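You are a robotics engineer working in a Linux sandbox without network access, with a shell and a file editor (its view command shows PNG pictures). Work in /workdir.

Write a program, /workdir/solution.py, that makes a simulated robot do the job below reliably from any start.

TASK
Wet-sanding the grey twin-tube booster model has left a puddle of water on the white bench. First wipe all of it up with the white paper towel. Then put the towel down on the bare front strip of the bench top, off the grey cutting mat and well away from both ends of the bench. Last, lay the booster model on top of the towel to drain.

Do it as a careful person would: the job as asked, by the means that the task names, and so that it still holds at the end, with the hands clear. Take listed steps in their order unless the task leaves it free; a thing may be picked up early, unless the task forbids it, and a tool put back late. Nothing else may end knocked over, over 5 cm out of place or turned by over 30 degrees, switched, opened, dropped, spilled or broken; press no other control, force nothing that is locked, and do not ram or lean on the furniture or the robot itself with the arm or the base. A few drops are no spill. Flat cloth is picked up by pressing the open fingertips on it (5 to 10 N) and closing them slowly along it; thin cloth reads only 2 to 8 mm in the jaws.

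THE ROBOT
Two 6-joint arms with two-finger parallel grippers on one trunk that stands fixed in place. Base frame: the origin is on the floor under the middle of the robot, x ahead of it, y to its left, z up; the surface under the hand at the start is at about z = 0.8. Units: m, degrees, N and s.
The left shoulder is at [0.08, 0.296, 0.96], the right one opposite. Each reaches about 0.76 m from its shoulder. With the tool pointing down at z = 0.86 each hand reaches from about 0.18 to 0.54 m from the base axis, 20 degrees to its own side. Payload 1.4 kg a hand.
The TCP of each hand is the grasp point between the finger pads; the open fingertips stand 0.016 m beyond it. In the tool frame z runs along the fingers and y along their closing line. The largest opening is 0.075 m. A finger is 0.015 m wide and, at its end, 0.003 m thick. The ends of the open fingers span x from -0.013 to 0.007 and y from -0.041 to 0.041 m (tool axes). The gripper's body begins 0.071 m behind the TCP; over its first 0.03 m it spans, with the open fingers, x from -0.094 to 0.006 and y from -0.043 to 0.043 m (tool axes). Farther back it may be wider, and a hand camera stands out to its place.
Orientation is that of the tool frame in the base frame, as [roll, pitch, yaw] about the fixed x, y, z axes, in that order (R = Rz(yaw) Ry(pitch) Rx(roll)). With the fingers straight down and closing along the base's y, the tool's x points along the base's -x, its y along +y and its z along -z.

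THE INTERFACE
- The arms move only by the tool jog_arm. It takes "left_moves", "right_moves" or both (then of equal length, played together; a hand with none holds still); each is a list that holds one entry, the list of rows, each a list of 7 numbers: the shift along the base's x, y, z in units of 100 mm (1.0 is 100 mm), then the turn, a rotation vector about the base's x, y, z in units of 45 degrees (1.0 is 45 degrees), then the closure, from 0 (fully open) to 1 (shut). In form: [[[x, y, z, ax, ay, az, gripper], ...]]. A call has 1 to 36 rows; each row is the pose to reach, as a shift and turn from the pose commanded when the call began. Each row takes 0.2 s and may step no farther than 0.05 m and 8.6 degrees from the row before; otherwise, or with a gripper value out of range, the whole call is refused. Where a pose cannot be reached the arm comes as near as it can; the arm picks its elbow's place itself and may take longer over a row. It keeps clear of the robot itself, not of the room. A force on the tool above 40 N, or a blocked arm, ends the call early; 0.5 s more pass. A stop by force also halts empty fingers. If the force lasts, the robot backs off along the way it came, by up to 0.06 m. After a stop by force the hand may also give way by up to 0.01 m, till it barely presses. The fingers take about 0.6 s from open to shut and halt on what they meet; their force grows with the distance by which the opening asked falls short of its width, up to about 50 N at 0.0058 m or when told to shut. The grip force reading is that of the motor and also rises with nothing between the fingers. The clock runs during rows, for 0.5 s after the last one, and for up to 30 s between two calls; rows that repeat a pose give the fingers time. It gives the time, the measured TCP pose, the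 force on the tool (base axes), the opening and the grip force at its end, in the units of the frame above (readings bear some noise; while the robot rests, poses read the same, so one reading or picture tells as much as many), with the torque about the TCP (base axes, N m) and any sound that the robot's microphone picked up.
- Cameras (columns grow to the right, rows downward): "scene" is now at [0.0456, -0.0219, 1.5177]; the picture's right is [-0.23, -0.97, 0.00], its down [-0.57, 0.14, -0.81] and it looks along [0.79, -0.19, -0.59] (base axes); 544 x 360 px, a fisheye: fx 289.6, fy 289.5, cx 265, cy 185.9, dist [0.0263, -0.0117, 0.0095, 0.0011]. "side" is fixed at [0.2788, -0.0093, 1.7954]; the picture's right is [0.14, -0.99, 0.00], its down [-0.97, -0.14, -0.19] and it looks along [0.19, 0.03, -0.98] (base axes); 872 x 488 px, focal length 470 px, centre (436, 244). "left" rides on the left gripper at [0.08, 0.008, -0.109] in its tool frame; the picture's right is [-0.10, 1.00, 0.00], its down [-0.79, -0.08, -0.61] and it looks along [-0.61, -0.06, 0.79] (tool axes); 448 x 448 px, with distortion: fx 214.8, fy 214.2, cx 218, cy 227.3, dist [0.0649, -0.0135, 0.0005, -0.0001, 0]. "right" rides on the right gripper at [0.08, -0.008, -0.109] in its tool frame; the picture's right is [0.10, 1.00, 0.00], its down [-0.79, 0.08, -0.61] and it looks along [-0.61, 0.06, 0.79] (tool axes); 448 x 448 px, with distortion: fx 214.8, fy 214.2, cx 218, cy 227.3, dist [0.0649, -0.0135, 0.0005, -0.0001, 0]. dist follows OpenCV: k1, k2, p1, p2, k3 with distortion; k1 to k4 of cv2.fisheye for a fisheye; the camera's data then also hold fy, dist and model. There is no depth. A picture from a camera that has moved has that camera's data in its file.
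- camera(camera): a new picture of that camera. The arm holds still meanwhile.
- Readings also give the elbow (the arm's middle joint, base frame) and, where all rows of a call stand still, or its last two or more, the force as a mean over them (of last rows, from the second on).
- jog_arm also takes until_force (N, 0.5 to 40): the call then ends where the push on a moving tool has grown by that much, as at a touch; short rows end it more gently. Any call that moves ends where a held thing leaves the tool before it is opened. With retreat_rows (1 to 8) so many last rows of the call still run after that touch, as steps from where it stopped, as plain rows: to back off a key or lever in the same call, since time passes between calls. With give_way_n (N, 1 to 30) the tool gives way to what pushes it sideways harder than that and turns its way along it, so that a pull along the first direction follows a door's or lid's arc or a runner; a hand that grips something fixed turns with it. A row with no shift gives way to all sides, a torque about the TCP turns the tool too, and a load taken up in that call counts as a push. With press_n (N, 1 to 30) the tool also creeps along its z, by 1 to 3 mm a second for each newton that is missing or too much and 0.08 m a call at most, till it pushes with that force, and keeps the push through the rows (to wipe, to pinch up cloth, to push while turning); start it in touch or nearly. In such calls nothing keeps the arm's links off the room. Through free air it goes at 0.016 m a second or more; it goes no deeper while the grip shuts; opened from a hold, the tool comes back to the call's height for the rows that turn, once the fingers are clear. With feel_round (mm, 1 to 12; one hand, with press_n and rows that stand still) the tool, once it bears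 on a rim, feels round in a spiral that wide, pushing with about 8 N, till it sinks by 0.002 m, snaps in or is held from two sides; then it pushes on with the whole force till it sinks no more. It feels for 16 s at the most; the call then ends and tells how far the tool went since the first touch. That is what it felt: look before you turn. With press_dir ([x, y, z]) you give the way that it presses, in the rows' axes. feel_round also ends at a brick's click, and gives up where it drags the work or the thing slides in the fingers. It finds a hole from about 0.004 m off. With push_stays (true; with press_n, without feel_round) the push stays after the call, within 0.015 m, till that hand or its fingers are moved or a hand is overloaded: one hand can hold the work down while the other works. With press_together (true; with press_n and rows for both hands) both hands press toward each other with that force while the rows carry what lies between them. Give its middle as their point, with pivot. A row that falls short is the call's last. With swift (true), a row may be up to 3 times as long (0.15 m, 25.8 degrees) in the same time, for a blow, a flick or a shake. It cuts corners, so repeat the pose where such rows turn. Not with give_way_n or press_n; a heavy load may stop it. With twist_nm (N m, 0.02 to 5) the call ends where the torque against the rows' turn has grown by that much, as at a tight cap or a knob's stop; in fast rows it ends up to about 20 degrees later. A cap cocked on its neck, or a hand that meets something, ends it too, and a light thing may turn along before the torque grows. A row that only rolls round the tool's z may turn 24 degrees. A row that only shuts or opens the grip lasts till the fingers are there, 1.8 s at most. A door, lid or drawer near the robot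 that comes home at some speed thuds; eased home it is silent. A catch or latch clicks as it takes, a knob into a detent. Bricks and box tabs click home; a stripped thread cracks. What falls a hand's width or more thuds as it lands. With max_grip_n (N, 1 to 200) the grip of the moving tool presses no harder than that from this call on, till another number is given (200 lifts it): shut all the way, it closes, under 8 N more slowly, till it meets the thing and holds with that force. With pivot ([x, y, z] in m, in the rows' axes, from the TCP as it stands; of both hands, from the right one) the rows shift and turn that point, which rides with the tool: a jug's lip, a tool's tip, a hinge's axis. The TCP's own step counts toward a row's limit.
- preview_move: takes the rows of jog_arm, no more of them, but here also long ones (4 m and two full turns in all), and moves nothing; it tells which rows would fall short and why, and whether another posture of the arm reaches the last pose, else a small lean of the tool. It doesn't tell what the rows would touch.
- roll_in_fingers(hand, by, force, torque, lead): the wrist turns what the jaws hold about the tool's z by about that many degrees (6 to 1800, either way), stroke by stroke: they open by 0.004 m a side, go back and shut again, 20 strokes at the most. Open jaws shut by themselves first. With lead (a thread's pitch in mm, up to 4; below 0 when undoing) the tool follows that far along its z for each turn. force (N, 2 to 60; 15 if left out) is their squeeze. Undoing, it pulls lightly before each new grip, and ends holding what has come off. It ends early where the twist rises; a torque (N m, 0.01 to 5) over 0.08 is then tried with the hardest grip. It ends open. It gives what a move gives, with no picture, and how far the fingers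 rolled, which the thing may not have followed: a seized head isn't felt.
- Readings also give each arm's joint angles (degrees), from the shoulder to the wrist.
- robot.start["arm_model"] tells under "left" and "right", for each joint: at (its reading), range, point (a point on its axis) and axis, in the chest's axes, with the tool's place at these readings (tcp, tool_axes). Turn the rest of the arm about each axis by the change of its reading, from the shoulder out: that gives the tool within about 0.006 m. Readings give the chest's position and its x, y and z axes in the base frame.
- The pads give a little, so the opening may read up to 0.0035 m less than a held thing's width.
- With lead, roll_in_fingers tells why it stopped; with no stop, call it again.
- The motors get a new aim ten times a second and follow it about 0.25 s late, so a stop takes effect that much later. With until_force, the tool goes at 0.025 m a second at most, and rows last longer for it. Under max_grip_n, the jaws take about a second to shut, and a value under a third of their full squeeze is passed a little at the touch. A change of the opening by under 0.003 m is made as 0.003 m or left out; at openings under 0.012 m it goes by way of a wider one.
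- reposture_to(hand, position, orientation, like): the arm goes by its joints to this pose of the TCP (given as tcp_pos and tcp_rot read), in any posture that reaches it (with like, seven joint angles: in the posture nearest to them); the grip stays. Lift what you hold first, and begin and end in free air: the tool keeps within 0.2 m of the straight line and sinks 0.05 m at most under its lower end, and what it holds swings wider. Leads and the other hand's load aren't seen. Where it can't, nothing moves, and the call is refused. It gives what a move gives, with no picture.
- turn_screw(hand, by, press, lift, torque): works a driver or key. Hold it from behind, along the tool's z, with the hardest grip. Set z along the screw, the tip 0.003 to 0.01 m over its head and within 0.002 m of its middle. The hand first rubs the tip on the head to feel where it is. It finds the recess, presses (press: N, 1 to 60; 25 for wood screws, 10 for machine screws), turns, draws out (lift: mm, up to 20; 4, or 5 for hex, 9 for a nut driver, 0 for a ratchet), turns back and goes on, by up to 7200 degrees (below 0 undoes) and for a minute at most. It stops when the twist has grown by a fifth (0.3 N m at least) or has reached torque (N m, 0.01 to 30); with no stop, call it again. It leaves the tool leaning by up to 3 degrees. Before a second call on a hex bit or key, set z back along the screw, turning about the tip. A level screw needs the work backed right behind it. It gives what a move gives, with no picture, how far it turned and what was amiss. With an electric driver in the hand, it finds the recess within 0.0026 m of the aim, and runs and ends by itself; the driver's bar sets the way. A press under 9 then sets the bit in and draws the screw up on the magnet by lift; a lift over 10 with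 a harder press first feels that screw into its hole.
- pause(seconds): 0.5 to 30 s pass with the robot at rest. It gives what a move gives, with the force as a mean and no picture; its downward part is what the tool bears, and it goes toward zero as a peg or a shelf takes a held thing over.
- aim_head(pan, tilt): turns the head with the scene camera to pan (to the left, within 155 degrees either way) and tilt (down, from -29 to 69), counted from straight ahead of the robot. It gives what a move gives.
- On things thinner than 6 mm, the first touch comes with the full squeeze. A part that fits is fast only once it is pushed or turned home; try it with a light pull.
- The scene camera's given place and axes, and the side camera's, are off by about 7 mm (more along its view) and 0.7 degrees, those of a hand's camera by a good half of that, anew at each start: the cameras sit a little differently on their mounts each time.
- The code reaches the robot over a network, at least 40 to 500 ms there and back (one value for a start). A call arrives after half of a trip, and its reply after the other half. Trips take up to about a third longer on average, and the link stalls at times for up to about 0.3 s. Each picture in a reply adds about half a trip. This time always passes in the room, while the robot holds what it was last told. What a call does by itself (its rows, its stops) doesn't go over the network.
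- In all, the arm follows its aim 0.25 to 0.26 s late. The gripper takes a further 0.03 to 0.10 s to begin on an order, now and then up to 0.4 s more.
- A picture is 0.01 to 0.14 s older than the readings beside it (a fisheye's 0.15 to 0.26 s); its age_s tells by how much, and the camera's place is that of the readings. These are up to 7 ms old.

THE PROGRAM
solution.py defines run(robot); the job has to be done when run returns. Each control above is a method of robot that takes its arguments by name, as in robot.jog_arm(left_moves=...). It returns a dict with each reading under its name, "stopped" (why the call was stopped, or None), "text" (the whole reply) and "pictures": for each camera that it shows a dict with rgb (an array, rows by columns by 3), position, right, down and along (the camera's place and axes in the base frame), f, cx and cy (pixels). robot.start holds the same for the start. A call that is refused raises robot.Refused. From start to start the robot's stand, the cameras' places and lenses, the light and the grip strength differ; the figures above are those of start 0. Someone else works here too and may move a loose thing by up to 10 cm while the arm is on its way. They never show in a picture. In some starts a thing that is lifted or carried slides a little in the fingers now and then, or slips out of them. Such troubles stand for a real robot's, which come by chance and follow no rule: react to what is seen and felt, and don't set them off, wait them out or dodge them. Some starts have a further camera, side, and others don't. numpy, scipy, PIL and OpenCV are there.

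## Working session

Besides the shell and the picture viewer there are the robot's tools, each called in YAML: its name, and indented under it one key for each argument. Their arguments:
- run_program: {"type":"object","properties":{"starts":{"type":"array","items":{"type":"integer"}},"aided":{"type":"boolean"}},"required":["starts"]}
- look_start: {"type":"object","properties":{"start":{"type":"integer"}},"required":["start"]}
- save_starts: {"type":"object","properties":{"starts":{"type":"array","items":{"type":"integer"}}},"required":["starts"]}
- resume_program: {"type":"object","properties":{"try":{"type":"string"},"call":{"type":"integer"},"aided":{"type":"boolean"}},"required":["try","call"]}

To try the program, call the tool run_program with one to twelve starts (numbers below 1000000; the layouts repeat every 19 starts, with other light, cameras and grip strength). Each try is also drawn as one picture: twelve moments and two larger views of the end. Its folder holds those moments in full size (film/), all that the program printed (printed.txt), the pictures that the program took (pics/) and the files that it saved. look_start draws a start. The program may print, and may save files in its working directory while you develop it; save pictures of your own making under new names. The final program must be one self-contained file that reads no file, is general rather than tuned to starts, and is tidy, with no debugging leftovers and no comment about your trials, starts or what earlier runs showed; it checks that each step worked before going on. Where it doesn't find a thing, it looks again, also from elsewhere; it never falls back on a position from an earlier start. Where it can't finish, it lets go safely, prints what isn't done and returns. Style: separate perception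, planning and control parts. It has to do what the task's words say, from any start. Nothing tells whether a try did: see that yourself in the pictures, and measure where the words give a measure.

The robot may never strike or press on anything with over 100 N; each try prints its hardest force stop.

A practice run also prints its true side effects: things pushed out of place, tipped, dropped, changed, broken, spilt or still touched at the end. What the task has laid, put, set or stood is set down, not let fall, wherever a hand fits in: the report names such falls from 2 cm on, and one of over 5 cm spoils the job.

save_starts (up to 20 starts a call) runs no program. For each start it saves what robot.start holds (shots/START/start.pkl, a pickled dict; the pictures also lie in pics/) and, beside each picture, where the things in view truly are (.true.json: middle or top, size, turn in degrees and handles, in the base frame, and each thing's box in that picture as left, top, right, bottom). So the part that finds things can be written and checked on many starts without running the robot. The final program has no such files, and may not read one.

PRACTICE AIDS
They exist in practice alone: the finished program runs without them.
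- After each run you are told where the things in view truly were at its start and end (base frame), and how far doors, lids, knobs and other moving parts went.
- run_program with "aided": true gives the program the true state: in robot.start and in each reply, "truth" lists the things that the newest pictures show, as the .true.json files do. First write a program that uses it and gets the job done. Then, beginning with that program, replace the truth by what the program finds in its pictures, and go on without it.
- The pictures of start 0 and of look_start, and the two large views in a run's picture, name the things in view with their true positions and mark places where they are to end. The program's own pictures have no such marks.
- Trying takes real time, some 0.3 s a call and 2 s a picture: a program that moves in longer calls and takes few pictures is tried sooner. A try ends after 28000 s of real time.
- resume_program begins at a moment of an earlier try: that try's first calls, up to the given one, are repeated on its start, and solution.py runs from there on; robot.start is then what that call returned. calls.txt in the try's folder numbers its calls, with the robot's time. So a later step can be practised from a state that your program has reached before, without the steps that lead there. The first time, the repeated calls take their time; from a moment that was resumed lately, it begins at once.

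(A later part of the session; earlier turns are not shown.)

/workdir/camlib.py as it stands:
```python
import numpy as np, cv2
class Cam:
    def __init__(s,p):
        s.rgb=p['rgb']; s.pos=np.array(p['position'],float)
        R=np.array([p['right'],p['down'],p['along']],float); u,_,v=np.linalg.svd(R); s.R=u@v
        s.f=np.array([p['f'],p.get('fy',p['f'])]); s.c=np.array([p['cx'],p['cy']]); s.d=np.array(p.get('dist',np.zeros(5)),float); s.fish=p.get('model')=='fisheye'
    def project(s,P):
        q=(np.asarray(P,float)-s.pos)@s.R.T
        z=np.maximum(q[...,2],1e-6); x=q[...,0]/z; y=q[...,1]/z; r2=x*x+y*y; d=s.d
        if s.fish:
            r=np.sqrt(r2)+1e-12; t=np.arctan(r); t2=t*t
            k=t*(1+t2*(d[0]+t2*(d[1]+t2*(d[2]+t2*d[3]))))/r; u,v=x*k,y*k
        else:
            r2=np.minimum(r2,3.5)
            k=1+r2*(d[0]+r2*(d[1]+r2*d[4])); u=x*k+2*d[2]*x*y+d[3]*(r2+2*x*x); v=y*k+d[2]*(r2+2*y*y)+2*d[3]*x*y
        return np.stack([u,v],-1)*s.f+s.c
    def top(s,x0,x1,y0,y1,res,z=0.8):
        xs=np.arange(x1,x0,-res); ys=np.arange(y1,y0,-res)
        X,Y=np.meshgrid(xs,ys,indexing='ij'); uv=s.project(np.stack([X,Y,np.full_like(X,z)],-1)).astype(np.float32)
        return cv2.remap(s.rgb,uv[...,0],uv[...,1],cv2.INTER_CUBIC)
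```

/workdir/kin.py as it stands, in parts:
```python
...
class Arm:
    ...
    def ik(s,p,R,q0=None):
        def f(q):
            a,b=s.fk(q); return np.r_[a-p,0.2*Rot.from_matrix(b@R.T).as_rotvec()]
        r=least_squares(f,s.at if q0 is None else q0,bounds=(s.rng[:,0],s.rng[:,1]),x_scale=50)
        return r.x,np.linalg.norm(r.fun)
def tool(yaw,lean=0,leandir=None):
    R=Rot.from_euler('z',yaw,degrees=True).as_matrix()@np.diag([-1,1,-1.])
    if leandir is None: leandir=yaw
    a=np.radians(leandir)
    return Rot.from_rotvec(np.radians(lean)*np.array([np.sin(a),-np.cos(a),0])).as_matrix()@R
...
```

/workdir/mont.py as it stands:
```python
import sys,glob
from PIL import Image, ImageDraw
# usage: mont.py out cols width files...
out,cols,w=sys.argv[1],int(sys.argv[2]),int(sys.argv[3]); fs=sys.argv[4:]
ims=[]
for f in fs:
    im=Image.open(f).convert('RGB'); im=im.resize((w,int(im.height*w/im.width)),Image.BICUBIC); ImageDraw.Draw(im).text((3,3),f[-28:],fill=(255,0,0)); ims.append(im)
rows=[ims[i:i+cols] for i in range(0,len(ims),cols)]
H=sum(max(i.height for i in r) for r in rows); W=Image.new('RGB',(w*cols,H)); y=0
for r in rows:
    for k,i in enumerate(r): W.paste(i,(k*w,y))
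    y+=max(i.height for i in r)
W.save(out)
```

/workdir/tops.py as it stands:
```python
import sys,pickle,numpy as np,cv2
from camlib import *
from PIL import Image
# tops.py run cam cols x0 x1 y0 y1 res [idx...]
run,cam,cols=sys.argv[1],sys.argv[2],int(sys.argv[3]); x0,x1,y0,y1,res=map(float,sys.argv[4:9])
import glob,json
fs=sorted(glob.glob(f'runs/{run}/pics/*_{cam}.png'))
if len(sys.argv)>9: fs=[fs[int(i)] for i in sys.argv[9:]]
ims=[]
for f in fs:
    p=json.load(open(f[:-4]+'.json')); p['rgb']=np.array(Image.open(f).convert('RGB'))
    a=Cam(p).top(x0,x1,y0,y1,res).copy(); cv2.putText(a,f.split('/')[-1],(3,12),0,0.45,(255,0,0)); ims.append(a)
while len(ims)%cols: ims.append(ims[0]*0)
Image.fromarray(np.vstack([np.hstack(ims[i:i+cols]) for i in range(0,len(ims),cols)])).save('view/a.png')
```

run_program:
  starts: [9]
  aided: true

```text
start 9: the program ran to its end; ended at 51 s after 23 calls; force stops 0; side effects: none; picture: runs/006_start9/film.png
truly, at the start (base frame, m): paper towel middle [0.61, -0.06, 0.802], its own corners [[0.475, -0.146, 0.803], [0.754, -0.129, 0.803], [0.745, 0.026, 0.802], [0.466, 0.009, 0.803]], 100% lying open; bench front top [0.345, 0.05, 0.8], turned -90.0 degrees; twin booster model middle [0.603, 0.146, 0.818], turned -126.0 degrees; unpainted model wing middle [0.55, 0.475, 0.802], turned -95.0 degrees; black clamp handle middle [0.625, 0.405, 0.807], turned to -0.0 degrees (shut 0.0, open 40.0); spring clamp middle [0.637, 0.417, 0.807], turned -52.0 degrees; flat sandpaper middle [0.656, 0.401, 0.8], its own corners [[0.629, 0.416, 0.8], [0.651, 0.371, 0.8], [0.682, 0.386, 0.8], [0.66, 0.431, 0.8]], 100% lying open; stirring stick middle [0.515, 0.57, 0.801], turned -87.0 degrees; display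 base middle [0.58, -0.225, 0.81], turned -90.0 degrees; curled sandpaper middle [0.66, 0.123, 0.804], its own corners [[0.66, 0.152, 0.802], [0.634, 0.112, 0.802], [0.661, 0.094, 0.802], [0.687, 0.135, 0.802]], 100% lying open; cutting mat middle [0.672, 0.101, 0.801], turned -90.0 degrees
truly, at the end (base frame, m): paper towel middle [0.291, 0.346, 0.801], its own corners [[0.277, 0.491, 0.808], [0.171, 0.269, 0.796], [0.304, 0.19, 0.8], [0.335, 0.405, 0.8]], 68% lying open; bench front top [0.345, 0.05, 0.8], turned -90.0 degrees; twin booster model middle [0.603, 0.146, 0.818], turned -126.0 degrees; stirring stick middle [0.515, 0.57, 0.801], turned -87.0 degrees; unpainted model wing middle [0.55, 0.475, 0.802], turned -95.0 degrees; vice jaw middle [0.282, -0.74, 0.85], slid to 0.0 (shut 0.0, open 0.08); vice screw bar middle [0.195, -0.74, 0.846], turned to 0.0 degrees (shut 0.0, open 200.0); coarse sanding stick middle [0.575, 0.62, 0.804], turned -93.0 degrees; shaker switch middle [0.598, 0.666, 0.832], turned to -13.0 degrees (shut -13.0, open 13.0); paint shaker cord middle [0.466, 0.804, 0.807]; paint shaker plug middle [0.35, 0.903, 0.88], turned 0.0 degrees; black clamp handle middle [0.625, 0.405, 0.807], turned to -0.0 degrees (shut 0.0, open 40.0); booth fan switch middle [0.604, -0.436, 0.831], turned to -13.0 degrees (shut -13.0, open 13.0); booth light switch middle [0.604, -0.464, 0.831], turned to -13.0 degrees (shut -13.0, open 13.0); spring clamp middle [0.637, 0.417, 0.807], turned -52.0 degrees; primed model wing middle [0.665, 0.54, 0.802], turned -82.0 degrees
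truly, parts that move: black clamp handle turns from 0 (shut) to 40 (open) degrees: -0 at the start, -0 to -0 on the way, -0 at the end; vice jaw slides from 0 (shut) to 80 (open) mm: 0 at the start, 0 to 0 on the way, 0 at the end; vice screw bar turns from 0 (shut) to 200 (open) degrees: 0 at the start, 0 to 0 on the way, 0 at the end; booth fan switch turns from -13 (shut) to 13 (open) degrees: -13 at the start, -13 to -13 on the way, -13 at the end; booth light switch turns from -13 (shut) to 13 (open) degrees: -13 at the start, -13 to -13 on the way, -13 at the end; shaker switch turns from -13 (shut) to 13 (open) degrees: -13 at the start, -13 to -13 on the way, -13 at the end
 0.8252] r [179.5, 29.5, -177.2] F [5.4, -7.6, 0.8] op 0.0749 gf 0.1 stop None
go left t 8.3 p [0.4818, -0.0657, 0.8227] r [179.3, 29.6, -177.4] F [0.8, -0.1, -1.5] op 0.0749 gf 0.0 stop None
press left t 11.8 p [0.492, -0.0702, 0.8165] r [-179.4, 33.2, -176.4] F [1.8, -2.8, 5.6] op 0.0749 gf 0.0 stop None
pull left t 16.7 p [0.3712, -0.0855, 0.8192] r [-175.5, 24.3, -175.7] F [5.8, -2.4, 12.8] op 0.0749 gf 0.1 stop None
pulled {'centre': [0.503, -0.067, 0.802], 'top_z': 0.807, 'own_corners': [[0.378, -0.165, 0.805], [0.654, -0.121, 0.803], [0.629, 0.032, 0.802], [0.354, -0.013, 0.802]], 'lies_open': 1.0} [0.7, -0.21, -0.09]
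turn left t 24.1 p [0.281, 0.1239, 0.82] r [176.1, -11.6, 93.6] F [-1.2, -3.6, 11.7] op 0.0749 gf 0.1 stop None
turned {'centre': [0.321, 0.009, 0.801], 'top_z': 0.81, 'own_corners': [[0.209, 0.119, 0.81], [0.288, -0.147, 0.801], [0.436, -0.102, 0.8], [0.352, 0.164, 0.8]], 'lies_open': 1.0} [-0.14, 0.44, 0.12]
wipe left t 30.8 p [0.3418, 0.2227, 0.8143] r [-178.3, -0.9, 92.5] F [-0.8, -3.6, 10.2] op 0.0749 gf 0.0 stop None
wipe {'centre': [0.31, 0.082, 0.802], 'top_z': 0.824, 'own_corners': [[0.279, 0.232, 0.815], [0.209, -0.034, 0.801], [0.361, -0.067, 0.8], [0.352, 0.164, 0.8]], 'lies_open': 0.86} [-0.01, 0.48, 0.13]
wipe left t 36.9 p [0.3679, 0.3278, 0.8162] r [176.9, 0.8, 92.0] F [2.7, -3.3, 10.7] op 0.0749 gf 0.1 stop None
wipe {'centre': [0.289, 0.192, 0.801], 'top_z': 0.82, 'own_corners': [[0.308, 0.343, 0.81], [0.163, 0.125, 0.774], [0.282, 0.036, 0.8], [0.351, 0.245, 0.8]], 'lies_open': 0.8} [-0.06, 0.51, 0.13]
wipe left t 43.3 p [0.3506, 0.4398, 0.815] r [179.3, 0.0, 99.7] F [-0.9, -4.0, 10.8] op 0.0749 gf 0.1 stop None
wipe {'centre': [0.296, 0.294, 0.801], 'top_z': 0.818, 'own_corners': [[0.283, 0.438, 0.808], [0.174, 0.218, 0.798], [0.307, 0.137, 0.8], [0.342, 0.352, 0.8]], 'lies_open': 0.68} [-0.21, 0.35, 0.17]
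wipe left t 48.2 p [0.3447, 0.499, 0.816] r [-178.0, 4.1, 98.1] F [-4.1, -10.5, 11.0] op 0.0745 gf 0.0 stop None
wipe {'centre': [0.291, 0.346, 0.801], 'top_z': 0.819, 'own_corners': [[0.277, 0.491, 0.808], [0.171, 0.269, 0.796], [0.304, 0.19, 0.8], [0.335, 0.405, 0.8]], 'lies_open': 0.68} [0.1, -0.3, -0.26]
go left t 51.0 p [0.2991, 0.5234, 0.985] r [179.5, -4.0, -178.2] F [-6.2, -5.7, -3.3] op 0.0749 gf 0.0 stop None
end {'centre': [0.291, 0.346, 0.801], 'top_z': 0.819, 'own_corners': [[0.277, 0.491, 0.808], [0.171, 0.269, 0.796], [0.304, 0.19, 0.8], [0.335, 0.405, 0.8]], 'lies_open': 0.68} [0.02, -0.06, -0.07]
```

```bash
cd /workdir; python3 tops.py 006_start9 side 2 0.15 0.6 -0.2 0.55 0.0013 1 2 3 4 5 7
```

```text
(no output)
```

View /workdir/view/a.png

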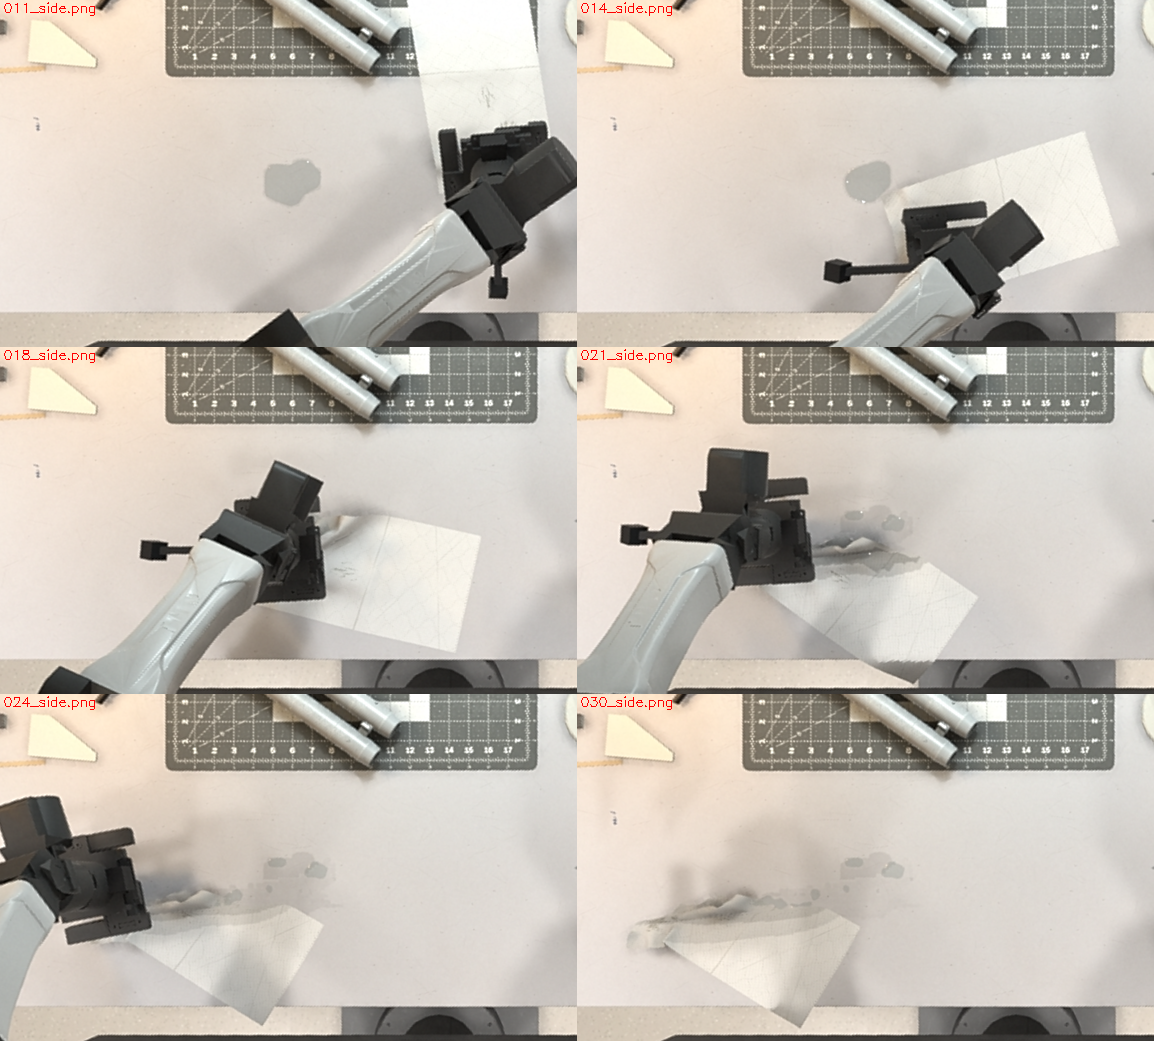

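```bash
cd /workdir; cat > plate.py <<'E'
import numpy as np
np.set_printoptions(precision=3,suppress=True,linewidth=150)
from matplotlib.path import Path
E
cat > plate.py <<'E'
import numpy as np,cv2
np.set_printoptions(precision=3,suppress=True,linewidth=150)
C0=np.array([[0.466,-0.041],[0.745,-0.024],[0.754,-0.179],[0.475,-0.196]]) # A B C D
u=np.array([np.cos(np.radians(54)),np.sin(np.radians(54))]);v=np.array([-u[1],u[0]])
boost=np.array([[0.603,0.097]])+np.array([a*u+b*v for a in np.linspace(-.111,.111,10) for b in(-.03,0,.03)])
base=np.array([0.58,-0.275])+0.05*np.array([[np.cos(t),np.sin(t)] for t in np.linspace(0,6.28,24)])
def sim(way):
    C=C0.copy(); p=C[0]+0.025*(C[1]-C[0])/.28+0.025*(C[3]-C[0])/.155; cb=cd=1
    for w in way:
        d=np.array(w)-p; n=int(np.linalg.norm(d)/.003)+1; d=d/n
        for i in range(n):
            r=p-C.mean(0); om=(r[0]*d[1]-r[1]*d[0])/(r@r+.085**2)
            R=np.array([[np.cos(om),-np.sin(om)],[np.sin(om),np.cos(om)]]); C=(C-p)@R.T+p+d; p=p+d
            f=lambda P:min(-cv2.pointPolygonTest((C*1000).astype(np.float32),(float(q[0]*1000),float(q[1]*1000)),True) for q in P)
            cb=min(cb*1000,f(boost))/1000; cd=min(cd*1000,f(base))/1000
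    print(way,'clear booster %.3f base %.3f'%(cb,cd),'B',C[1],'C',C[2],'D',C[3],'dir',np.degrees(np.arctan2(*(C[1]-C[0])[::-1])).round())
for w in [[(0.27,-0.28)],[(0.27,-0.18),(0.27,-0.3)],[(0.38,-0.22),(0.27,-0.28)],[(0.42,-0.18),(0.28,-0.26)],[(0.25,-0.24)],[(0.27,-0.065)],[(0.43,-0.16),(0.26,-0.24)]]: sim(w)
E
python3 plate.py
cat > t.py <<'E'
from kin import *
np.set_printoptions(precision=1,suppress=True,linewidth=150)
def chk(n,A,p,R):
    q,e=A.ik(np.array(p),R); print(n,p,q,round(e,4))
for y0 in(-0.05,0.05):
    chk('R pinch',Rr,[0.49,y0-0.065,0.815],tool(0,15))
    chk('R pinch',Rr,[0.49,y0-0.065,0.815],tool(20,20))
    chk('R pulled',Rr,[0.27,y0-0.27,0.83],tool(70,0))
    for x,z in[(0.47,0.97),(0.47,0.95),(0.36,0.83),(0.21,0.83),(0.21,0.97)]:
        for yaw,lean in[(90,10),(90,25),(70,25),(60,30)]:
            chk(f'R wipe {yaw} {lean}',Rr,[x,y0+0.02,z],tool(yaw,lean))
E
python3 t.py
```

```text
[(0.27, -0.28)] clear booster -0.009 base 0.019 B [ 0.394 -0.056] C [ 0.522 -0.145] D [ 0.363 -0.375] dir 55.0
[(0.27, -0.18), (0.27, -0.3)] clear booster -0.018 base 0.034 B [ 0.33  -0.051] C [ 0.476 -0.103] D [ 0.385 -0.367] dir 71.0
[(0.38, -0.22), (0.27, -0.28)] clear booster -0.005 base 0.003 B [ 0.411 -0.067] C [ 0.531 -0.165] D [ 0.355 -0.382] dir 51.0
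[(0.42, -0.18), (0.28, -0.26)] clear booster -0.002 base -0.005 B [ 0.431 -0.053] C [ 0.546 -0.157] D [ 0.36  -0.365] dir 48.0
[(0.25, -0.24)] clear booster -0.014 base 0.028 B [ 0.4   -0.033] C [ 0.516 -0.136] D [ 0.331 -0.345] dir 49.0
[(0.27, -0.065)] clear booster -0.030 base 0.036 B [0.504 0.039] C [ 0.552 -0.108] D [ 0.287 -0.197] dir 18.0
[(0.43, -0.16), (0.26, -0.24)] clear booster -0.003 base -0.000 B [ 0.424 -0.044] C [ 0.533 -0.155] D [ 0.333 -0.351] dir 44.0
R pinch [0.49, -0.115, 0.815] [23.3 46.5 76.4 43.3 95.9 22.6] 0.0
R pinch [0.49, -0.115, 0.815] [23.4 41.8 85.5 32.7 91.2  3.2] 0.0
R pulled [0.27, -0.32, 0.83] [  5.4   1.3 140.   38.7  90.  -64.6] 0.0
R wipe 90 10 [0.47, -0.030000000000000002, 0.97] [ 34.8  53.5  28.9  88.   82.  -54.6] 0.0166
R wipe 90 25 [0.47, -0.030000000000000002, 0.97] [ 30.3  48.3  37.9  80.5  68.6 -57.2] 0.0
R wipe 70 25 [0.47, -0.030000000000000002, 0.97] [ 31.1  41.3  50.8  67.9  74.6 -36.1] 0.0
R wipe 60 30 [0.47, -0.030000000000000002, 0.97] [ 30.8  33.7  65.   54.6  75.9 -25.8] 0.0
R wipe 90 10 [0.47, -0.030000000000000002, 0.95] [ 34.8  56.3  27.7  88.   81.9 -54.7] 0.0098
R wipe 90 25 [0.47, -0.030000000000000002, 0.95] [ 30.3  46.1  46.6  74.   68.6 -57.2] 0.0
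R wipe 70 25 [0.47, -0.030000000000000002, 0.95] [ 31.1  40.3  57.2  62.6  74.6 -36.1] 0.0
R wipe 60 30 [0.47, -0.030000000000000002, 0.95] [ 30.8  33.4  69.9  49.9  75.9 -25.8] 0.0
R wipe 90 10 [0.36, -0.030000000000000002, 0.83] [ 43.5  35.4  91.8  45.9  82.8 -46.1] 0.0
R wipe 90 25 [0.36, -0.030000000000000002, 0.83] [ 38.6  27.8 105.2  30.8  70.7 -48.6] 0.0
R wipe 70 25 [0.36, -0.030000000000000002, 0.83] [ 39.8  25.4 109.5  23.1  77.7 -27.8] 0.0
R wipe 60 30 [0.36, -0.030000000000000002, 0.83] [ 39.8  21.9 116.6  13.   80.1 -17.7] 0.0
R wipe 90 10 [0.21, -0.030000000000000002, 0.83] [ 62.2  17.3 119.5  34.3  85.4 -27.4] 0.0
R wipe 90 25 [0.21, -0.030000000000000002, 0.83] [ 58.    7.6 133.6  17.2  77.  -29.6] 0.0
R wipe 70 25 [0.21, -0.030000000000000002, 0.83] [ 60.    6.4 135.5  13.5  85.8  -9.1] 0.0
R wipe 60 30 [0.21, -0.030000000000000002, 0.83] [ 61.1   3.2 141.    5.9  90.6   1. ] 0.0
R wipe 90 10 [0.21, -0.030000000000000002, 0.97] [ 62.2   8.2  97.   65.9  85.4 -27.4] 0.0
R wipe 90 25 [0.21, -0.030000000000000002, 0.97] [ 58.   -3.6 110.8  51.2  77.  -29.6] 0.0
R wipe 70 25 [0.21, -0.030000000000000002, 0.97] [ 60.   -5.2 112.7  47.9  85.8  -9.1] 0.0
R wipe 60 30 [0.21, -0.030000000000000002, 0.97] [ 61.1  -9.8 118.1  41.7  90.6   1. ] 0.0
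R pinch [0.49, -0.015, 0.815] [33.6 60.2 50.9 56.3 98.2 32.7] 0.0
R pinch [0.49, -0.015, 0.815] [33.9 53.2 64.7 42.6 94.7 13.1] 0.0
R pulled [0.27, -0.22000000000000003, 0.83] [ 28.3   7.4 133.3  39.3  90.  -41.7] 0.0
R wipe 90 10 [0.47, 0.07, 0.97] [ 43.3  62.8  13.8  85.8  83.  -46.4] 0.0492
R wipe 90 25 [0.47, 0.07, 0.97] [ 39.7  62.4  13.8  82.1  71.1 -46.5] 0.0224
R wipe 70 25 [0.47, 0.07, 0.97] [ 40.5  62.2  13.8  78.7  78.  -26.7] 0.0141
R wipe 60 30 [0.47, 0.07, 0.97] [ 40.5  57.   24.1  70.3  80.4 -17. ] 0.0
R wipe 90 10 [0.47, 0.07, 0.95] [ 43.3  64.8  13.8  85.   82.9 -46.4] 0.0435
R wipe 90 25 [0.47, 0.07, 0.95] [ 39.7  64.5  13.8  81.3  71.1 -46.8] 0.0167
R wipe 70 25 [0.47, 0.07, 0.95] [ 40.5  64.3  13.8  78.   78.  -26.9] 0.0083
R wipe 60 30 [0.47, 0.07, 0.95] [ 40.5  52.4  37.7  61.4  80.4 -17. ] 0.0
R wipe 90 10 [0.36, 0.07, 0.83] [ 52.   52.5  61.8  57.8  83.9 -37.5] 0.0
R wipe 90 25 [0.36, 0.07, 0.83] [ 48.5  40.9  83.8  36.   73.8 -38.7] 0.0
R wipe 70 25 [0.36, 0.07, 0.83] [ 49.7  38.9  87.9  29.7  81.6 -18.5] 0.0
R wipe 60 30 [0.36, 0.07, 0.83] [50.  34.9 96.2 19.2 85.  -8.7] 0.0
R wipe 90 10 [0.21, 0.07, 0.83] [ 68.7  34.7  93.1  42.9  86.4 -21. ] 0.0
R wipe 90 25 [0.21, 0.07, 0.83] [ 66.2  24.1 111.6  21.2  80.2 -21.8] 0.0
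R wipe 70 25 [0.21, 0.07, 0.83] [ 67.8  23.4 112.9  18.7  89.1  -2. ] 0.0
R wipe 60 30 [0.21, 0.07, 0.83] [ 68.9  20.6 118.8  11.   94.5   7.8] 0.0
R wipe 90 10 [0.21, 0.07, 0.97] [ 68.7  29.4  68.8  72.5  86.4 -21. ] 0.0
R wipe 90 25 [0.21, 0.07, 0.97] [ 66.2  15.4  90.   51.5  80.2 -21.8] 0.0
R wipe 70 25 [0.21, 0.07, 0.97] [67.8 14.3 91.5 49.1 89.1 -2. ] 0.0
R wipe 60 30 [0.21, 0.07, 0.97] [68.9 10.1 98.1 42.1 94.5  7.8] 0.0
```

```bash
cd /workdir; cat > ctl0.py <<'E'
import numpy as np, pickle, time
from scipy.spatial.transform import Rotation as Rot
np.set_printoptions(precision=4,suppress=True,linewidth=160)
def tool(yaw,lean=0,leandir=None):
    R=Rot.from_euler('z',yaw,degrees=True).as_matrix()@np.diag([-1,1,-1.])
    if leandir is None: leandir=yaw
    a=np.radians(leandir)
    return Rot.from_rotvec(np.radians(lean)*np.array([np.sin(a),-np.cos(a),0])).as_matrix()@R
def truth(r,n):
    for t in r.get('truth',[]):
        if t['name']==n: return {k:v for k,v in t.items() if k not in('box','corners','name')}
class Bot:
    def __init__(s,robot):
        s.r=robot; s.last=robot.pause(seconds=0.5); s.log=[]; s.t0=time.time()
        s.grip={h:(1. if s.last[h+'_opening']<0.01 else 1-s.last[h+'_opening']/.075) for h in('left','right')}
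        s.grip={h:float(np.clip(g,0,1)) for h,g in s.grip.items()}
        s.cmd={h:s.pose(h) for h in s.grip}
    def pose(s,h):
        return np.array(s.last[h+'_tcp_pos']),Rot.from_euler('xyz',s.last[h+'_tcp_rot'],degrees=True).as_matrix()
    def show(s,h,tag=''):
        l=s.last; p,R=s.pose(h)
        extra=[x for x in l['text'].split('\n') if ':' not in x[:24]]
        print(tag,h[0],'t',l['clock'],'p',l[h+'_tcp_pos'],'err',((p-s.cmd[h][0])*1000).round(),Rot.from_matrix(R@s.cmd[h][1].T).as_rotvec(degrees=True).round(),'F',l[h+'_ft_force'],'op',l[h+'_opening'],l[h+'_grip_force'],[e for e in extra if 'allow' not in e])
    def play(s,paths,tag='',**k):
        n=len(next(iter(paths.values())))
        for i in range(0,n,36):
            mv={}
            for h,path in paths.items():
                p0,R0=s.cmd[h]
                mv[h+'_moves']=[[[float(x) for x in np.r_[(p-p0)*10,Rot.from_matrix(R@R0.T).as_rotvec(degrees=True)/45,g]] for p,R,g in path[i:i+36]]]
                p,R,g=path[i:i+36][-1]; s.cmd[h]=(p,R); s.grip[h]=g
            s.last=s.r.jog_arm(**mv,**k); s.log.append((tag,s.last))
            for h in paths: s.show(h,tag)
            if s.last['stopped']: break
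    def move(s,tag,step=0.03,**kw):
        """kw: hand=[(p,R),...]"""
        ways={h:kw.pop(h) for h in('left','right') if h in kw}; g=kw.pop('grip',None)
        paths={h:[] for h in ways}; cur={h:s.cmd[h] for h in ways}
        for i in range(len(next(iter(ways.values())))):
            seg={}; n=1
            for h,w in ways.items():
                p,R=w[i]; p=np.array(p,float); R=cur[h][1] if R is None else R; v=Rot.from_matrix(R@cur[h][1].T).as_rotvec(); seg[h]=(p,R,v)
                n=max(n,int(np.ceil(np.linalg.norm(p-cur[h][0])/step)),int(np.ceil(np.degrees(np.linalg.norm(v))/7)))
            for h,(p,R,v) in seg.items():
                paths[h]+=[(cur[h][0]+(p-cur[h][0])*k/n,Rot.from_rotvec(v*k/n).as_matrix()@cur[h][1],s.grip[h] if g is None else g) for k in range(1,n+1)]
                cur[h]=(p,R)
        s.play(paths,tag,**kw)
    def cam(s,c,tag=''):
        r=s.r.camera(camera=c); s.log.append((tag or c,r)); return r
    def snap(s,tag,c='side'):
        r=s.cam(c); t=truth(r,'paper towel'); print(tag,t); return t
    def pinch(s,h,p,R,g0=0.5,force=6):
        p=np.array([p[0],p[1],0.8])
        s.move('over',**{h:[(p+[0,0,0.10],R)]},grip=g0)
        s.move('near',0.015,**{h:[(p+[0,0,0.03],R)]}); s.cam(h)
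        P=dict(press_n=force,press_dir=[0,0,-1]); c=s.cmd[h]
        s.play({h:[(*c,g0)]*12},'press',**P);
        s.play({h:[(*c,g) for g in np.linspace(g0,1,6)[1:]]},'pinch',**P); s.cam(h)
        s.move('lift',0.015,**{h:[(c[0]+[0,0,0.055],R)]})
        s.cmd[h]=(s.pose(h)[0],R)
    def save(s):
        pickle.dump(s.log,open('log.pkl','wb')); print('real',time.time()-s.t0)
E
cat ctl0.py > solution.py; cat >> solution.py <<'E'
def unit(v): return v/np.linalg.norm(v)
def run(robot):
    b=Bot(robot)
    b.move('park',left=[([0.25,0.40,1.0],tool(0))])
    robot.aim_head(pan=0,tilt=52)
    D,C,B,A=np.array(truth(robot.start,'paper towel')['own_corners'])
    p=A+0.018*unit(B-A)+0.028*unit(D-A)
    b.pinch('right',p,tool(10,20))
    b.move('pull',0.015,right=[([0.38,p[1]-0.14,0.83],tool(30,15)),([0.27,p[1]-0.2,0.83],tool(50,10)),([0.27,p[1]-0.27,0.83],tool(65,10))])
    D,C,B,A=np.array(b.snap('pulled')['own_corners']); b.cam('scene')
    p=B+0.018*unit(A-B)+0.028*unit(C-B)
    b.pinch('left',p,tool(-80,20,-70))
    b.snap('both')
    d=np.linalg.norm((b.pose('left')[0]-b.pose('right')[0])[:2]); print('span',d)
    d-=0.01
    def both(x,y,z): return dict(left=[([x,y+d/2,z],tool(-70,25))],right=[([x,y-d/2,z],tool(70,25))])
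    ym=(b.pose('left')[0][1]+b.pose('right')[0][1])/2
    b.move('up',0.015,**both(0.35,ym,0.97)); b.snap('up');b.cam('scene')
    y=truth(robot.start,'bench front')['top'][1]+0.14
    b.move('over',0.02,**both(0.46,y-0.04,0.97)); b.snap('over');b.cam('scene')
    b.save()
E
```

```text
(no output)
```

run_program:
  starts: [9]
  aided: true

```text
start 9: the program ran to its end; ended at 45 s after 27 calls; force stops 0; side effects: paper towel is still touched; paper towel was laid on the spill, not wiped over it; picture: runs/007_start9/film.png
truly, at the start (base frame, m): paper towel middle [0.61, -0.06, 0.802], its own corners [[0.475, -0.146, 0.803], [0.754, -0.129, 0.803], [0.745, 0.026, 0.802], [0.466, 0.009, 0.803]], 100% lying open; bench front top [0.345, 0.05, 0.8], turned -90.0 degrees; twin booster model middle [0.603, 0.146, 0.818], turned -126.0 degrees; unpainted model wing middle [0.55, 0.475, 0.802], turned -95.0 degrees; black clamp handle middle [0.625, 0.405, 0.807], turned to -0.0 degrees (shut 0.0, open 40.0); spring clamp middle [0.637, 0.417, 0.807], turned -52.0 degrees; flat sandpaper middle [0.656, 0.401, 0.8], its own corners [[0.629, 0.416, 0.8], [0.651, 0.371, 0.8], [0.682, 0.386, 0.8], [0.66, 0.431, 0.8]], 100% lying open; stirring stick middle [0.515, 0.57, 0.801], turned -87.0 degrees; display base middle [0.58, -0.225, 0.81], turned -90.0 degrees; curled sandpaper middle [0.66, 0.123, 0.804], its own corners [[0.66, 0.152, 0.802], [0.634, 0.112, 0.802], [0.661, 0.094, 0.802], [0.687, 0.135, 0.802]], 100% lying open; cutting mat middle [0.672, 0.101, 0.801], turned -90.0 degrees
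truly, at the end (base frame, m): paper towel middle [0.46, 0.022, 0.867], its own corners [[0.453, -0.014, 0.853], [0.469, 0.044, 0.801], [0.355, -0.021, 0.804], [0.441, 0.02, 0.947]], 28% lying open; bench front top [0.345, 0.05, 0.8], turned -90.0 degrees; twin booster model middle [0.603, 0.146, 0.818], turned -126.0 degrees; curled sandpaper middle [0.66, 0.123, 0.804], its own corners [[0.66, 0.152, 0.802], [0.634, 0.112, 0.802], [0.661, 0.094, 0.802], [0.687, 0.135, 0.802]], 100% lying open; cutting mat middle [0.672, 0.101, 0.801], turned -90.0 degrees; black clamp handle middle [0.625, 0.405, 0.807], turned to -0.0 degrees (shut 0.0, open 40.0); spring clamp middle [0.637, 0.417, 0.807], turned -52.0 degrees; unpainted model wing middle [0.55, 0.475, 0.802], turned -95.0 degrees; flat sandpaper middle [0.656, 0.401, 0.8], its own corners [[0.629, 0.416, 0.8], [0.651, 0.371, 0.8], [0.682, 0.386, 0.8], [0.66, 0.431, 0.8]], 100% lying open; display base middle [0.58, -0.225, 0.81], turned -90.0 degrees; primer jar lid middle [0.778, 0.286, 0.853], turned -73.0 degrees; water cup middle [0.767, 0.09, 0.821], turned -90.0 degrees; primer jar middle [0.778, 0.286, 0.83], turned -73.0 degrees; stirring stick middle [0.515, 0.57, 0.801], turned -87.0 degrees; bottle cap middle [0.741, 0.402, 0.805], turned -90.0 degrees; primed model wing middle [0.665, 0.54, 0.802], turned -82.0 degrees
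truly, parts that move: black clamp handle turns from 0 (shut) to 40 (open) degrees: -0 at the start, -0 to -0 on the way, -0 at the end; booth fan switch turns from -13 (shut) to 13 (open) degrees: -13 at the start, -13 to -13 on the way, -13 at the end; booth light switch turns from -13 (shut) to 13 (open) degrees: -13 at the start, -13 to -13 on the way, -13 at the end
] err [ 6.  8. -9.] [ 2. -2.  0.] F [3.1, 2.7, 6.3] op 0.0381 0.0 []
pinch r t 13.6 p [0.4945, -0.0079, 0.821] err [ 9. 10. -9.] [ 2. -3.  0.] F [-0.8, 1.1, 8.7] op 0.0018 50.8 []
lift r t 15.1 p [0.4822, -0.0161, 0.8391] err [ -3.   2. -46.] [-0.  1.  0.] F [-1.9, -0.4, -2.1] op 0.0018 50.9 []
pull r t 20.8 p [0.2761, -0.2886, 0.8384] err [ 6. -1.  8.] [-0.  0. -1.] F [1.6, 2.3, 1.8] op 0.0018 50.9 []
pulled {'centre': [0.362, -0.22, 0.804], 'top_z': 0.83, 'own_corners': [[0.338, -0.376, 0.804], [0.503, -0.151, 0.801], [0.376, -0.062, 0.805], [0.254, -0.296, 0.822]], 'lies_open': 0.94}
over l t 25.2 p [0.3914, -0.0935, 0.9026] err [1. 0. 3.] [-0. -0.  0.] F [-9.1, 10.7, -3.2] op 0.0381 0.0 []
near l t 26.8 p [0.3914, -0.0947, 0.838] err [ 1. -1.  8.] [-0. -1.  0.] F [-0.5, 0.0, 2.4] op 0.0381 0.0 []
press l t 29.8 p [0.3949, -0.0996, 0.8209] err [ 4. -6. -9.] [-2. -1.  0.] F [0.6, -0.7, 5.9] op 0.0381 0.1 []
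pinch l t 36.2 p [0.399, -0.1072, 0.8185] err [  8. -13. -12.] [-3. -3.  0.] F [0.5, 1.1, 8.1] op 0.0 11.7 []
lift l t 37.8 p [0.3874, -0.0927, 0.8318] err [ -3.   1. -53.] [ 1.  1. -0.] F [-3.1, 4.6, -2.5] op 0.0 12.1 []
both {'centre': [0.363, -0.221, 0.805], 'top_z': 0.83, 'own_corners': [[0.335, -0.376, 0.804], [0.502, -0.152, 0.801], [0.389, -0.069, 0.801], [0.254, -0.292, 0.82]], 'lies_open': 0.85}
span 0.22559452564280014
up l t 40.6 p [0.3552, -0.0835, 0.969] err [ 5. -1. -1.] [ 1.  0. -0.] F [-0.8, 2.5, -2.7] op 0.0 12.5 []
up r t 40.6 p [0.3518, -0.2997, 0.9776] err [ 2. -1.  8.] [-0.  0. -0.] F [-4.9, 2.2, -3.8] op 0.0018 50.7 []
up {'centre': [0.37, -0.253, 0.873], 'top_z': 0.973, 'own_corners': [[0.34, -0.331, 0.863], [0.437, -0.168, 0.801], [0.293, -0.168, 0.8], [0.332, -0.298, 0.956]], 'lies_open': 0.44}
over l t 45.0 p [0.4593, 0.2572, 0.9797] err [-1. -1. 10.] [ 0. -0.  0.] F [-7.5, -0.8, -2.5] op 0.0 12.4 ["right hand out of reach, approached as far as the arm can: row 18 (row 18: the arm can't take that pose from this posture; short by 0.009 m and 0.0 degrees)"]
over r t 45.0 p [0.4625, 0.0311, 0.9776] err [  3. -11.   8.] [ 0.  0. -0.] F [-1.9, -2.8, 0.2] op 0.0018 50.5 ["right hand out of reach, approached as far as the arm can: row 18 (row 18: the arm can't take that pose from this posture; short by 0.009 m and 0.0 degrees)"]
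over {'centre': [0.459, 0.022, 0.865], 'top_z': 0.959, 'own_corners': [[0.447, -0.012, 0.85], [0.469, 0.044, 0.801], [0.354, -0.021, 0.805], [0.44, 0.019, 0.945]], 'lies_open': 0.27}
real 161.82351112365723
```

```bash
cd /workdir; P=runs/007_start9/pics; ls $P/*.png | tr '\n' ' '; python3 mont.py view/a.png 4 400 $(ls $P/*right.png | tail -2) $(ls $P/*left.png | tail -2) $(ls $P/*side.png | tail -4 | head -2) $(ls $P/*scene.png | tail -3 | head -2)
```

```text
runs/007_start9/pics/000_left.png runs/007_start9/pics/000_right.png runs/007_start9/pics/000_scene.png runs/007_start9/pics/000_side.png runs/007_start9/pics/007_right.png runs/007_start9/pics/011_right.png runs/007_start9/pics/015_side.png runs/007_start9/pics/016_scene.png runs/007_start9/pics/020_left.png runs/007_start9/pics/024_left.png runs/007_start9/pics/026_side.png runs/007_start9/pics/028_side.png runs/007_start9/pics/029_scene.png runs/007_start9/pics/031_side.png runs/007_start9/pics/032_scene.png 
```

View /workdir/view/a.png

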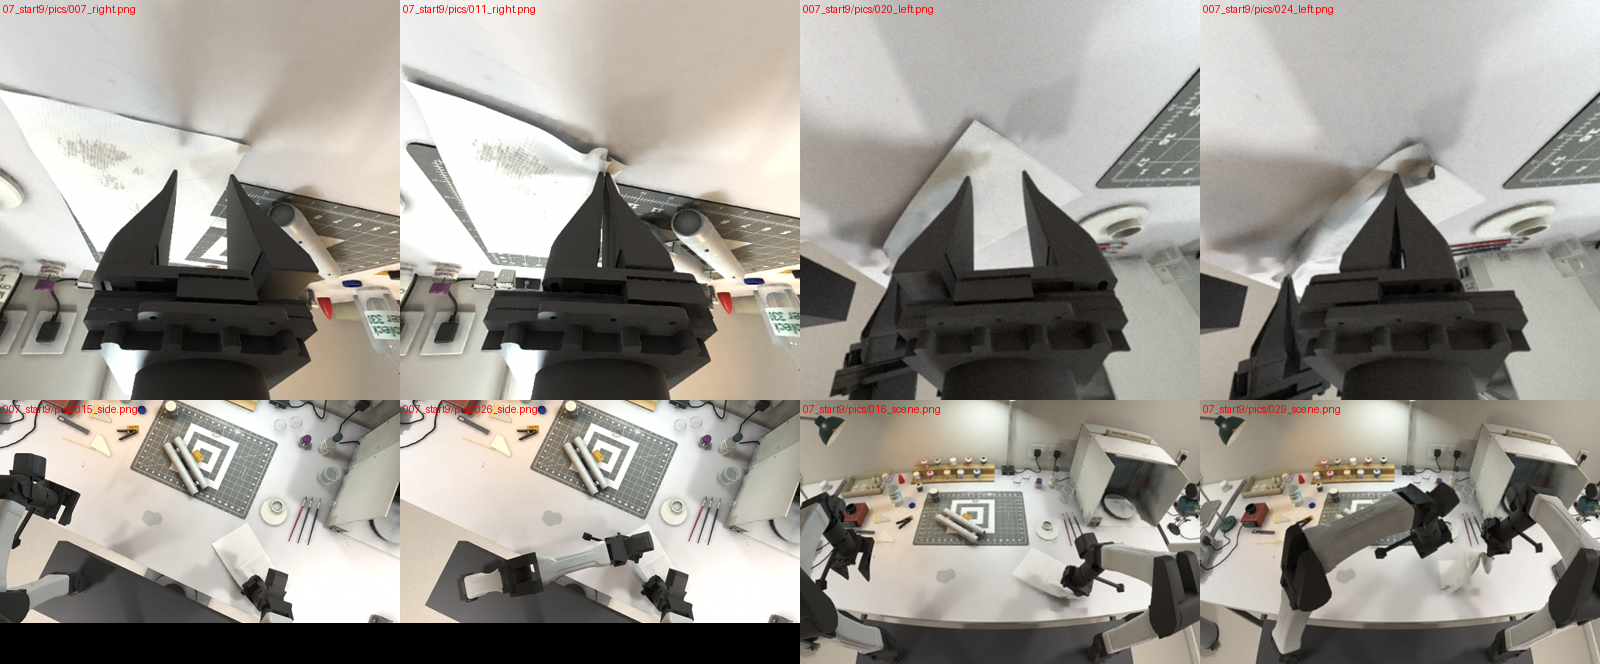

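```bash
cd /workdir; head -c 900 runs/007_start9/printed.txt; python3 -c "
from PIL import Image
P='runs/007_start9/pics/'
W=Image.new('RGB',(1600,400))
for i,f in enumerate(['007_right','011_right','020_left','024_left']): W.paste(Image.open(P+f+'.png').crop((150,110,290,250)).resize((400,400),Image.BICUBIC),(400*i,0))
W.save('view/a.png')"
```

```text
park l t 2.8 p [0.2521, 0.4018, 0.9993] err [ 2.  2. -1.] [0. 0. 0.] F [5.1, 0.8, 1.9] op 0.0749 0.0 []
over r t 6.5 p [0.4815, -0.0154, 0.9038] err [-4.  2.  4.] [ 0. -0.  0.] F [-11.3, -6.6, -2.6] op 0.0381 0.1 []
near r t 8.1 p [0.4866, -0.012, 0.8378] err [1. 6. 8.] [ 1. -1.  0.] F [2.9, 2.7, 1.0] op 0.0381 0.1 []
press r t 11.1 p [0.4913, -0.0099, 0.8214] err [ 6.  8. -9.] [ 2. -2.  0.] F [3.1, 2.7, 6.3] op 0.0381 0.0 []
pinch r t 13.6 p [0.4945, -0.0079, 0.821] err [ 9. 10. -9.] [ 2. -3.  0.] F [-0.8, 1.1, 8.7] op 0.0018 50.8 []
lift r t 15.1 p [0.4822, -0.0161, 0.8391] err [ -3.   2. -46.] [-0.  1.  0.] F [-1.9, -0.4, -2.1] op 0.0018 50.9 []
pull r t 20.8 p [0.2761, -0.2886, 0.8384] err [ 6. -1.  8.] [-0.  0. -1.] F [1.6, 2.3, 1.8] op 0.0018 50.9 []
pulled {'centre': [0.362, -0.22, 0.804], 'top_z': 0.83, 'own_corners': [[0.338, -0.376, 0.804], [0.503, -0.151, 0.801], [0.376, -0.06
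```

View /workdir/view/a.png

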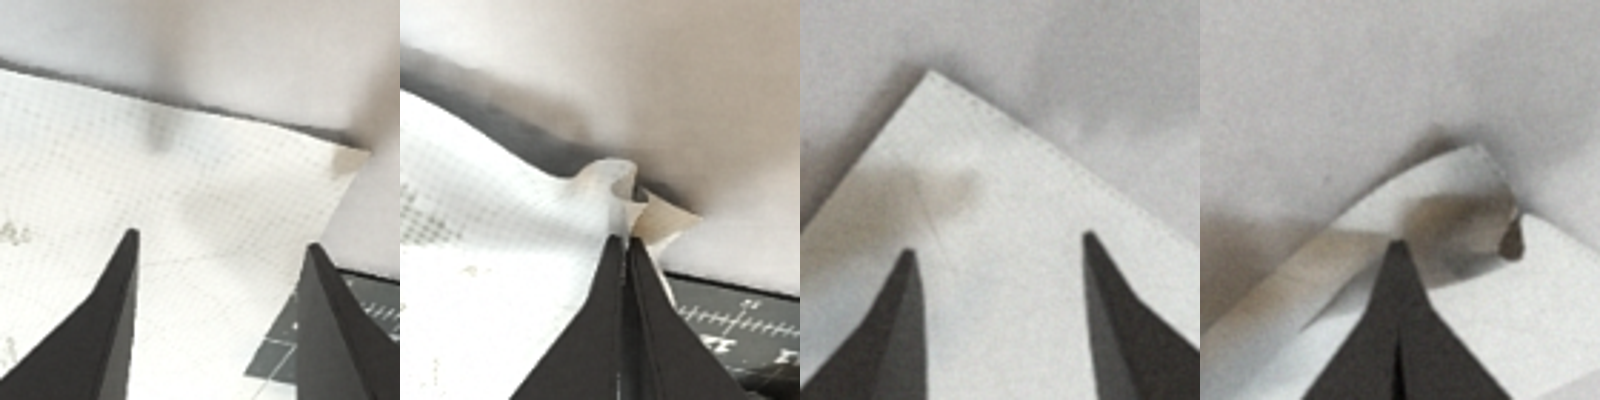

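```bash
cd /workdir; cat runs/007_start9/calls.txt | head -14 | tr '\n' ';'; cat ctl0.py > solution.py; cat >> solution.py <<'E'
def unit(v): return v/np.linalg.norm(v)
def run(robot):
    b=Bot(robot); h='left'
    b.show=lambda *a:None
    for g0,force,lean,dyaw,inx,iny in [(0.35,6,10,0,0.02,0.035),(0.35,8,20,0,0.02,0.035),(0.5,6,10,0,0.02,0.03),(0.35,6,10,30,0.025,0.035),(0.2,6,15,0,0.02,0.04),(0.5,8,20,0,0.02,0.03)]:
        D,C,B,A=np.array(truth(b.cam('scene'),'paper towel')['own_corners'])
        u=unit((A-B)*[1,1,0]); v=np.array([-u[1],u[0],0]); yaw=np.degrees(np.arctan2(u[1],u[0]))+dyaw
        p=B+inx*u+iny*v; p[2]=0.8; R=tool(yaw,lean)
        b.move('over',left=[(p+[0,0,0.08],R)],grip=g0)
        b.move('near',0.015,left=[(p+[0,0,0.025],R)]); b.cam(h); p0=b.pose(h)[0]
        P=dict(press_n=force,press_dir=[0,0,-1]); c=b.cmd[h]
        b.play({h:[(*c,g0)]*12},'press',**P); p1=b.pose(h)[0]; t=b.last['clock']; tq=b.last['left_torque']
        b.play({h:[(*c,g) for g in np.linspace(g0,1,6)[1:]]},'pinch',**P); b.cam(h); p2=b.pose(h)[0]
        print(g0,force,lean,dyaw,'B',B,'yaw',round(yaw),'p',p0-p,p1-p,p2-p,'op',b.last['left_opening'],b.last['left_grip_force'],'dt',round(b.last['clock']-t,1),tq)
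        b.play({h:[(*c,g) for g in np.linspace(1,g0,4)[1:]]},'open',**P)
        b.move('lift',0.03,left=[(c[0]+[0,0,0.12],R)])
        b.cmd[h]=(b.pose(h)[0],R)
    b.cam('side')
    b.save()
E
```

```text
1 1.1 s pause;2 2.8 s jog_arm;3 4.2 s aim_head;4 6.5 s jog_arm;5 8.1 s jog_arm;6 8.1 s camera;7 11.1 s jog_arm;8 13.6 s jog_arm;9 13.7 s camera;10 15.1 s jog_arm;11 20.8 s jog_arm;12 20.9 s camera;13 21.0 s camera;14 25.2 s jog_arm;
```

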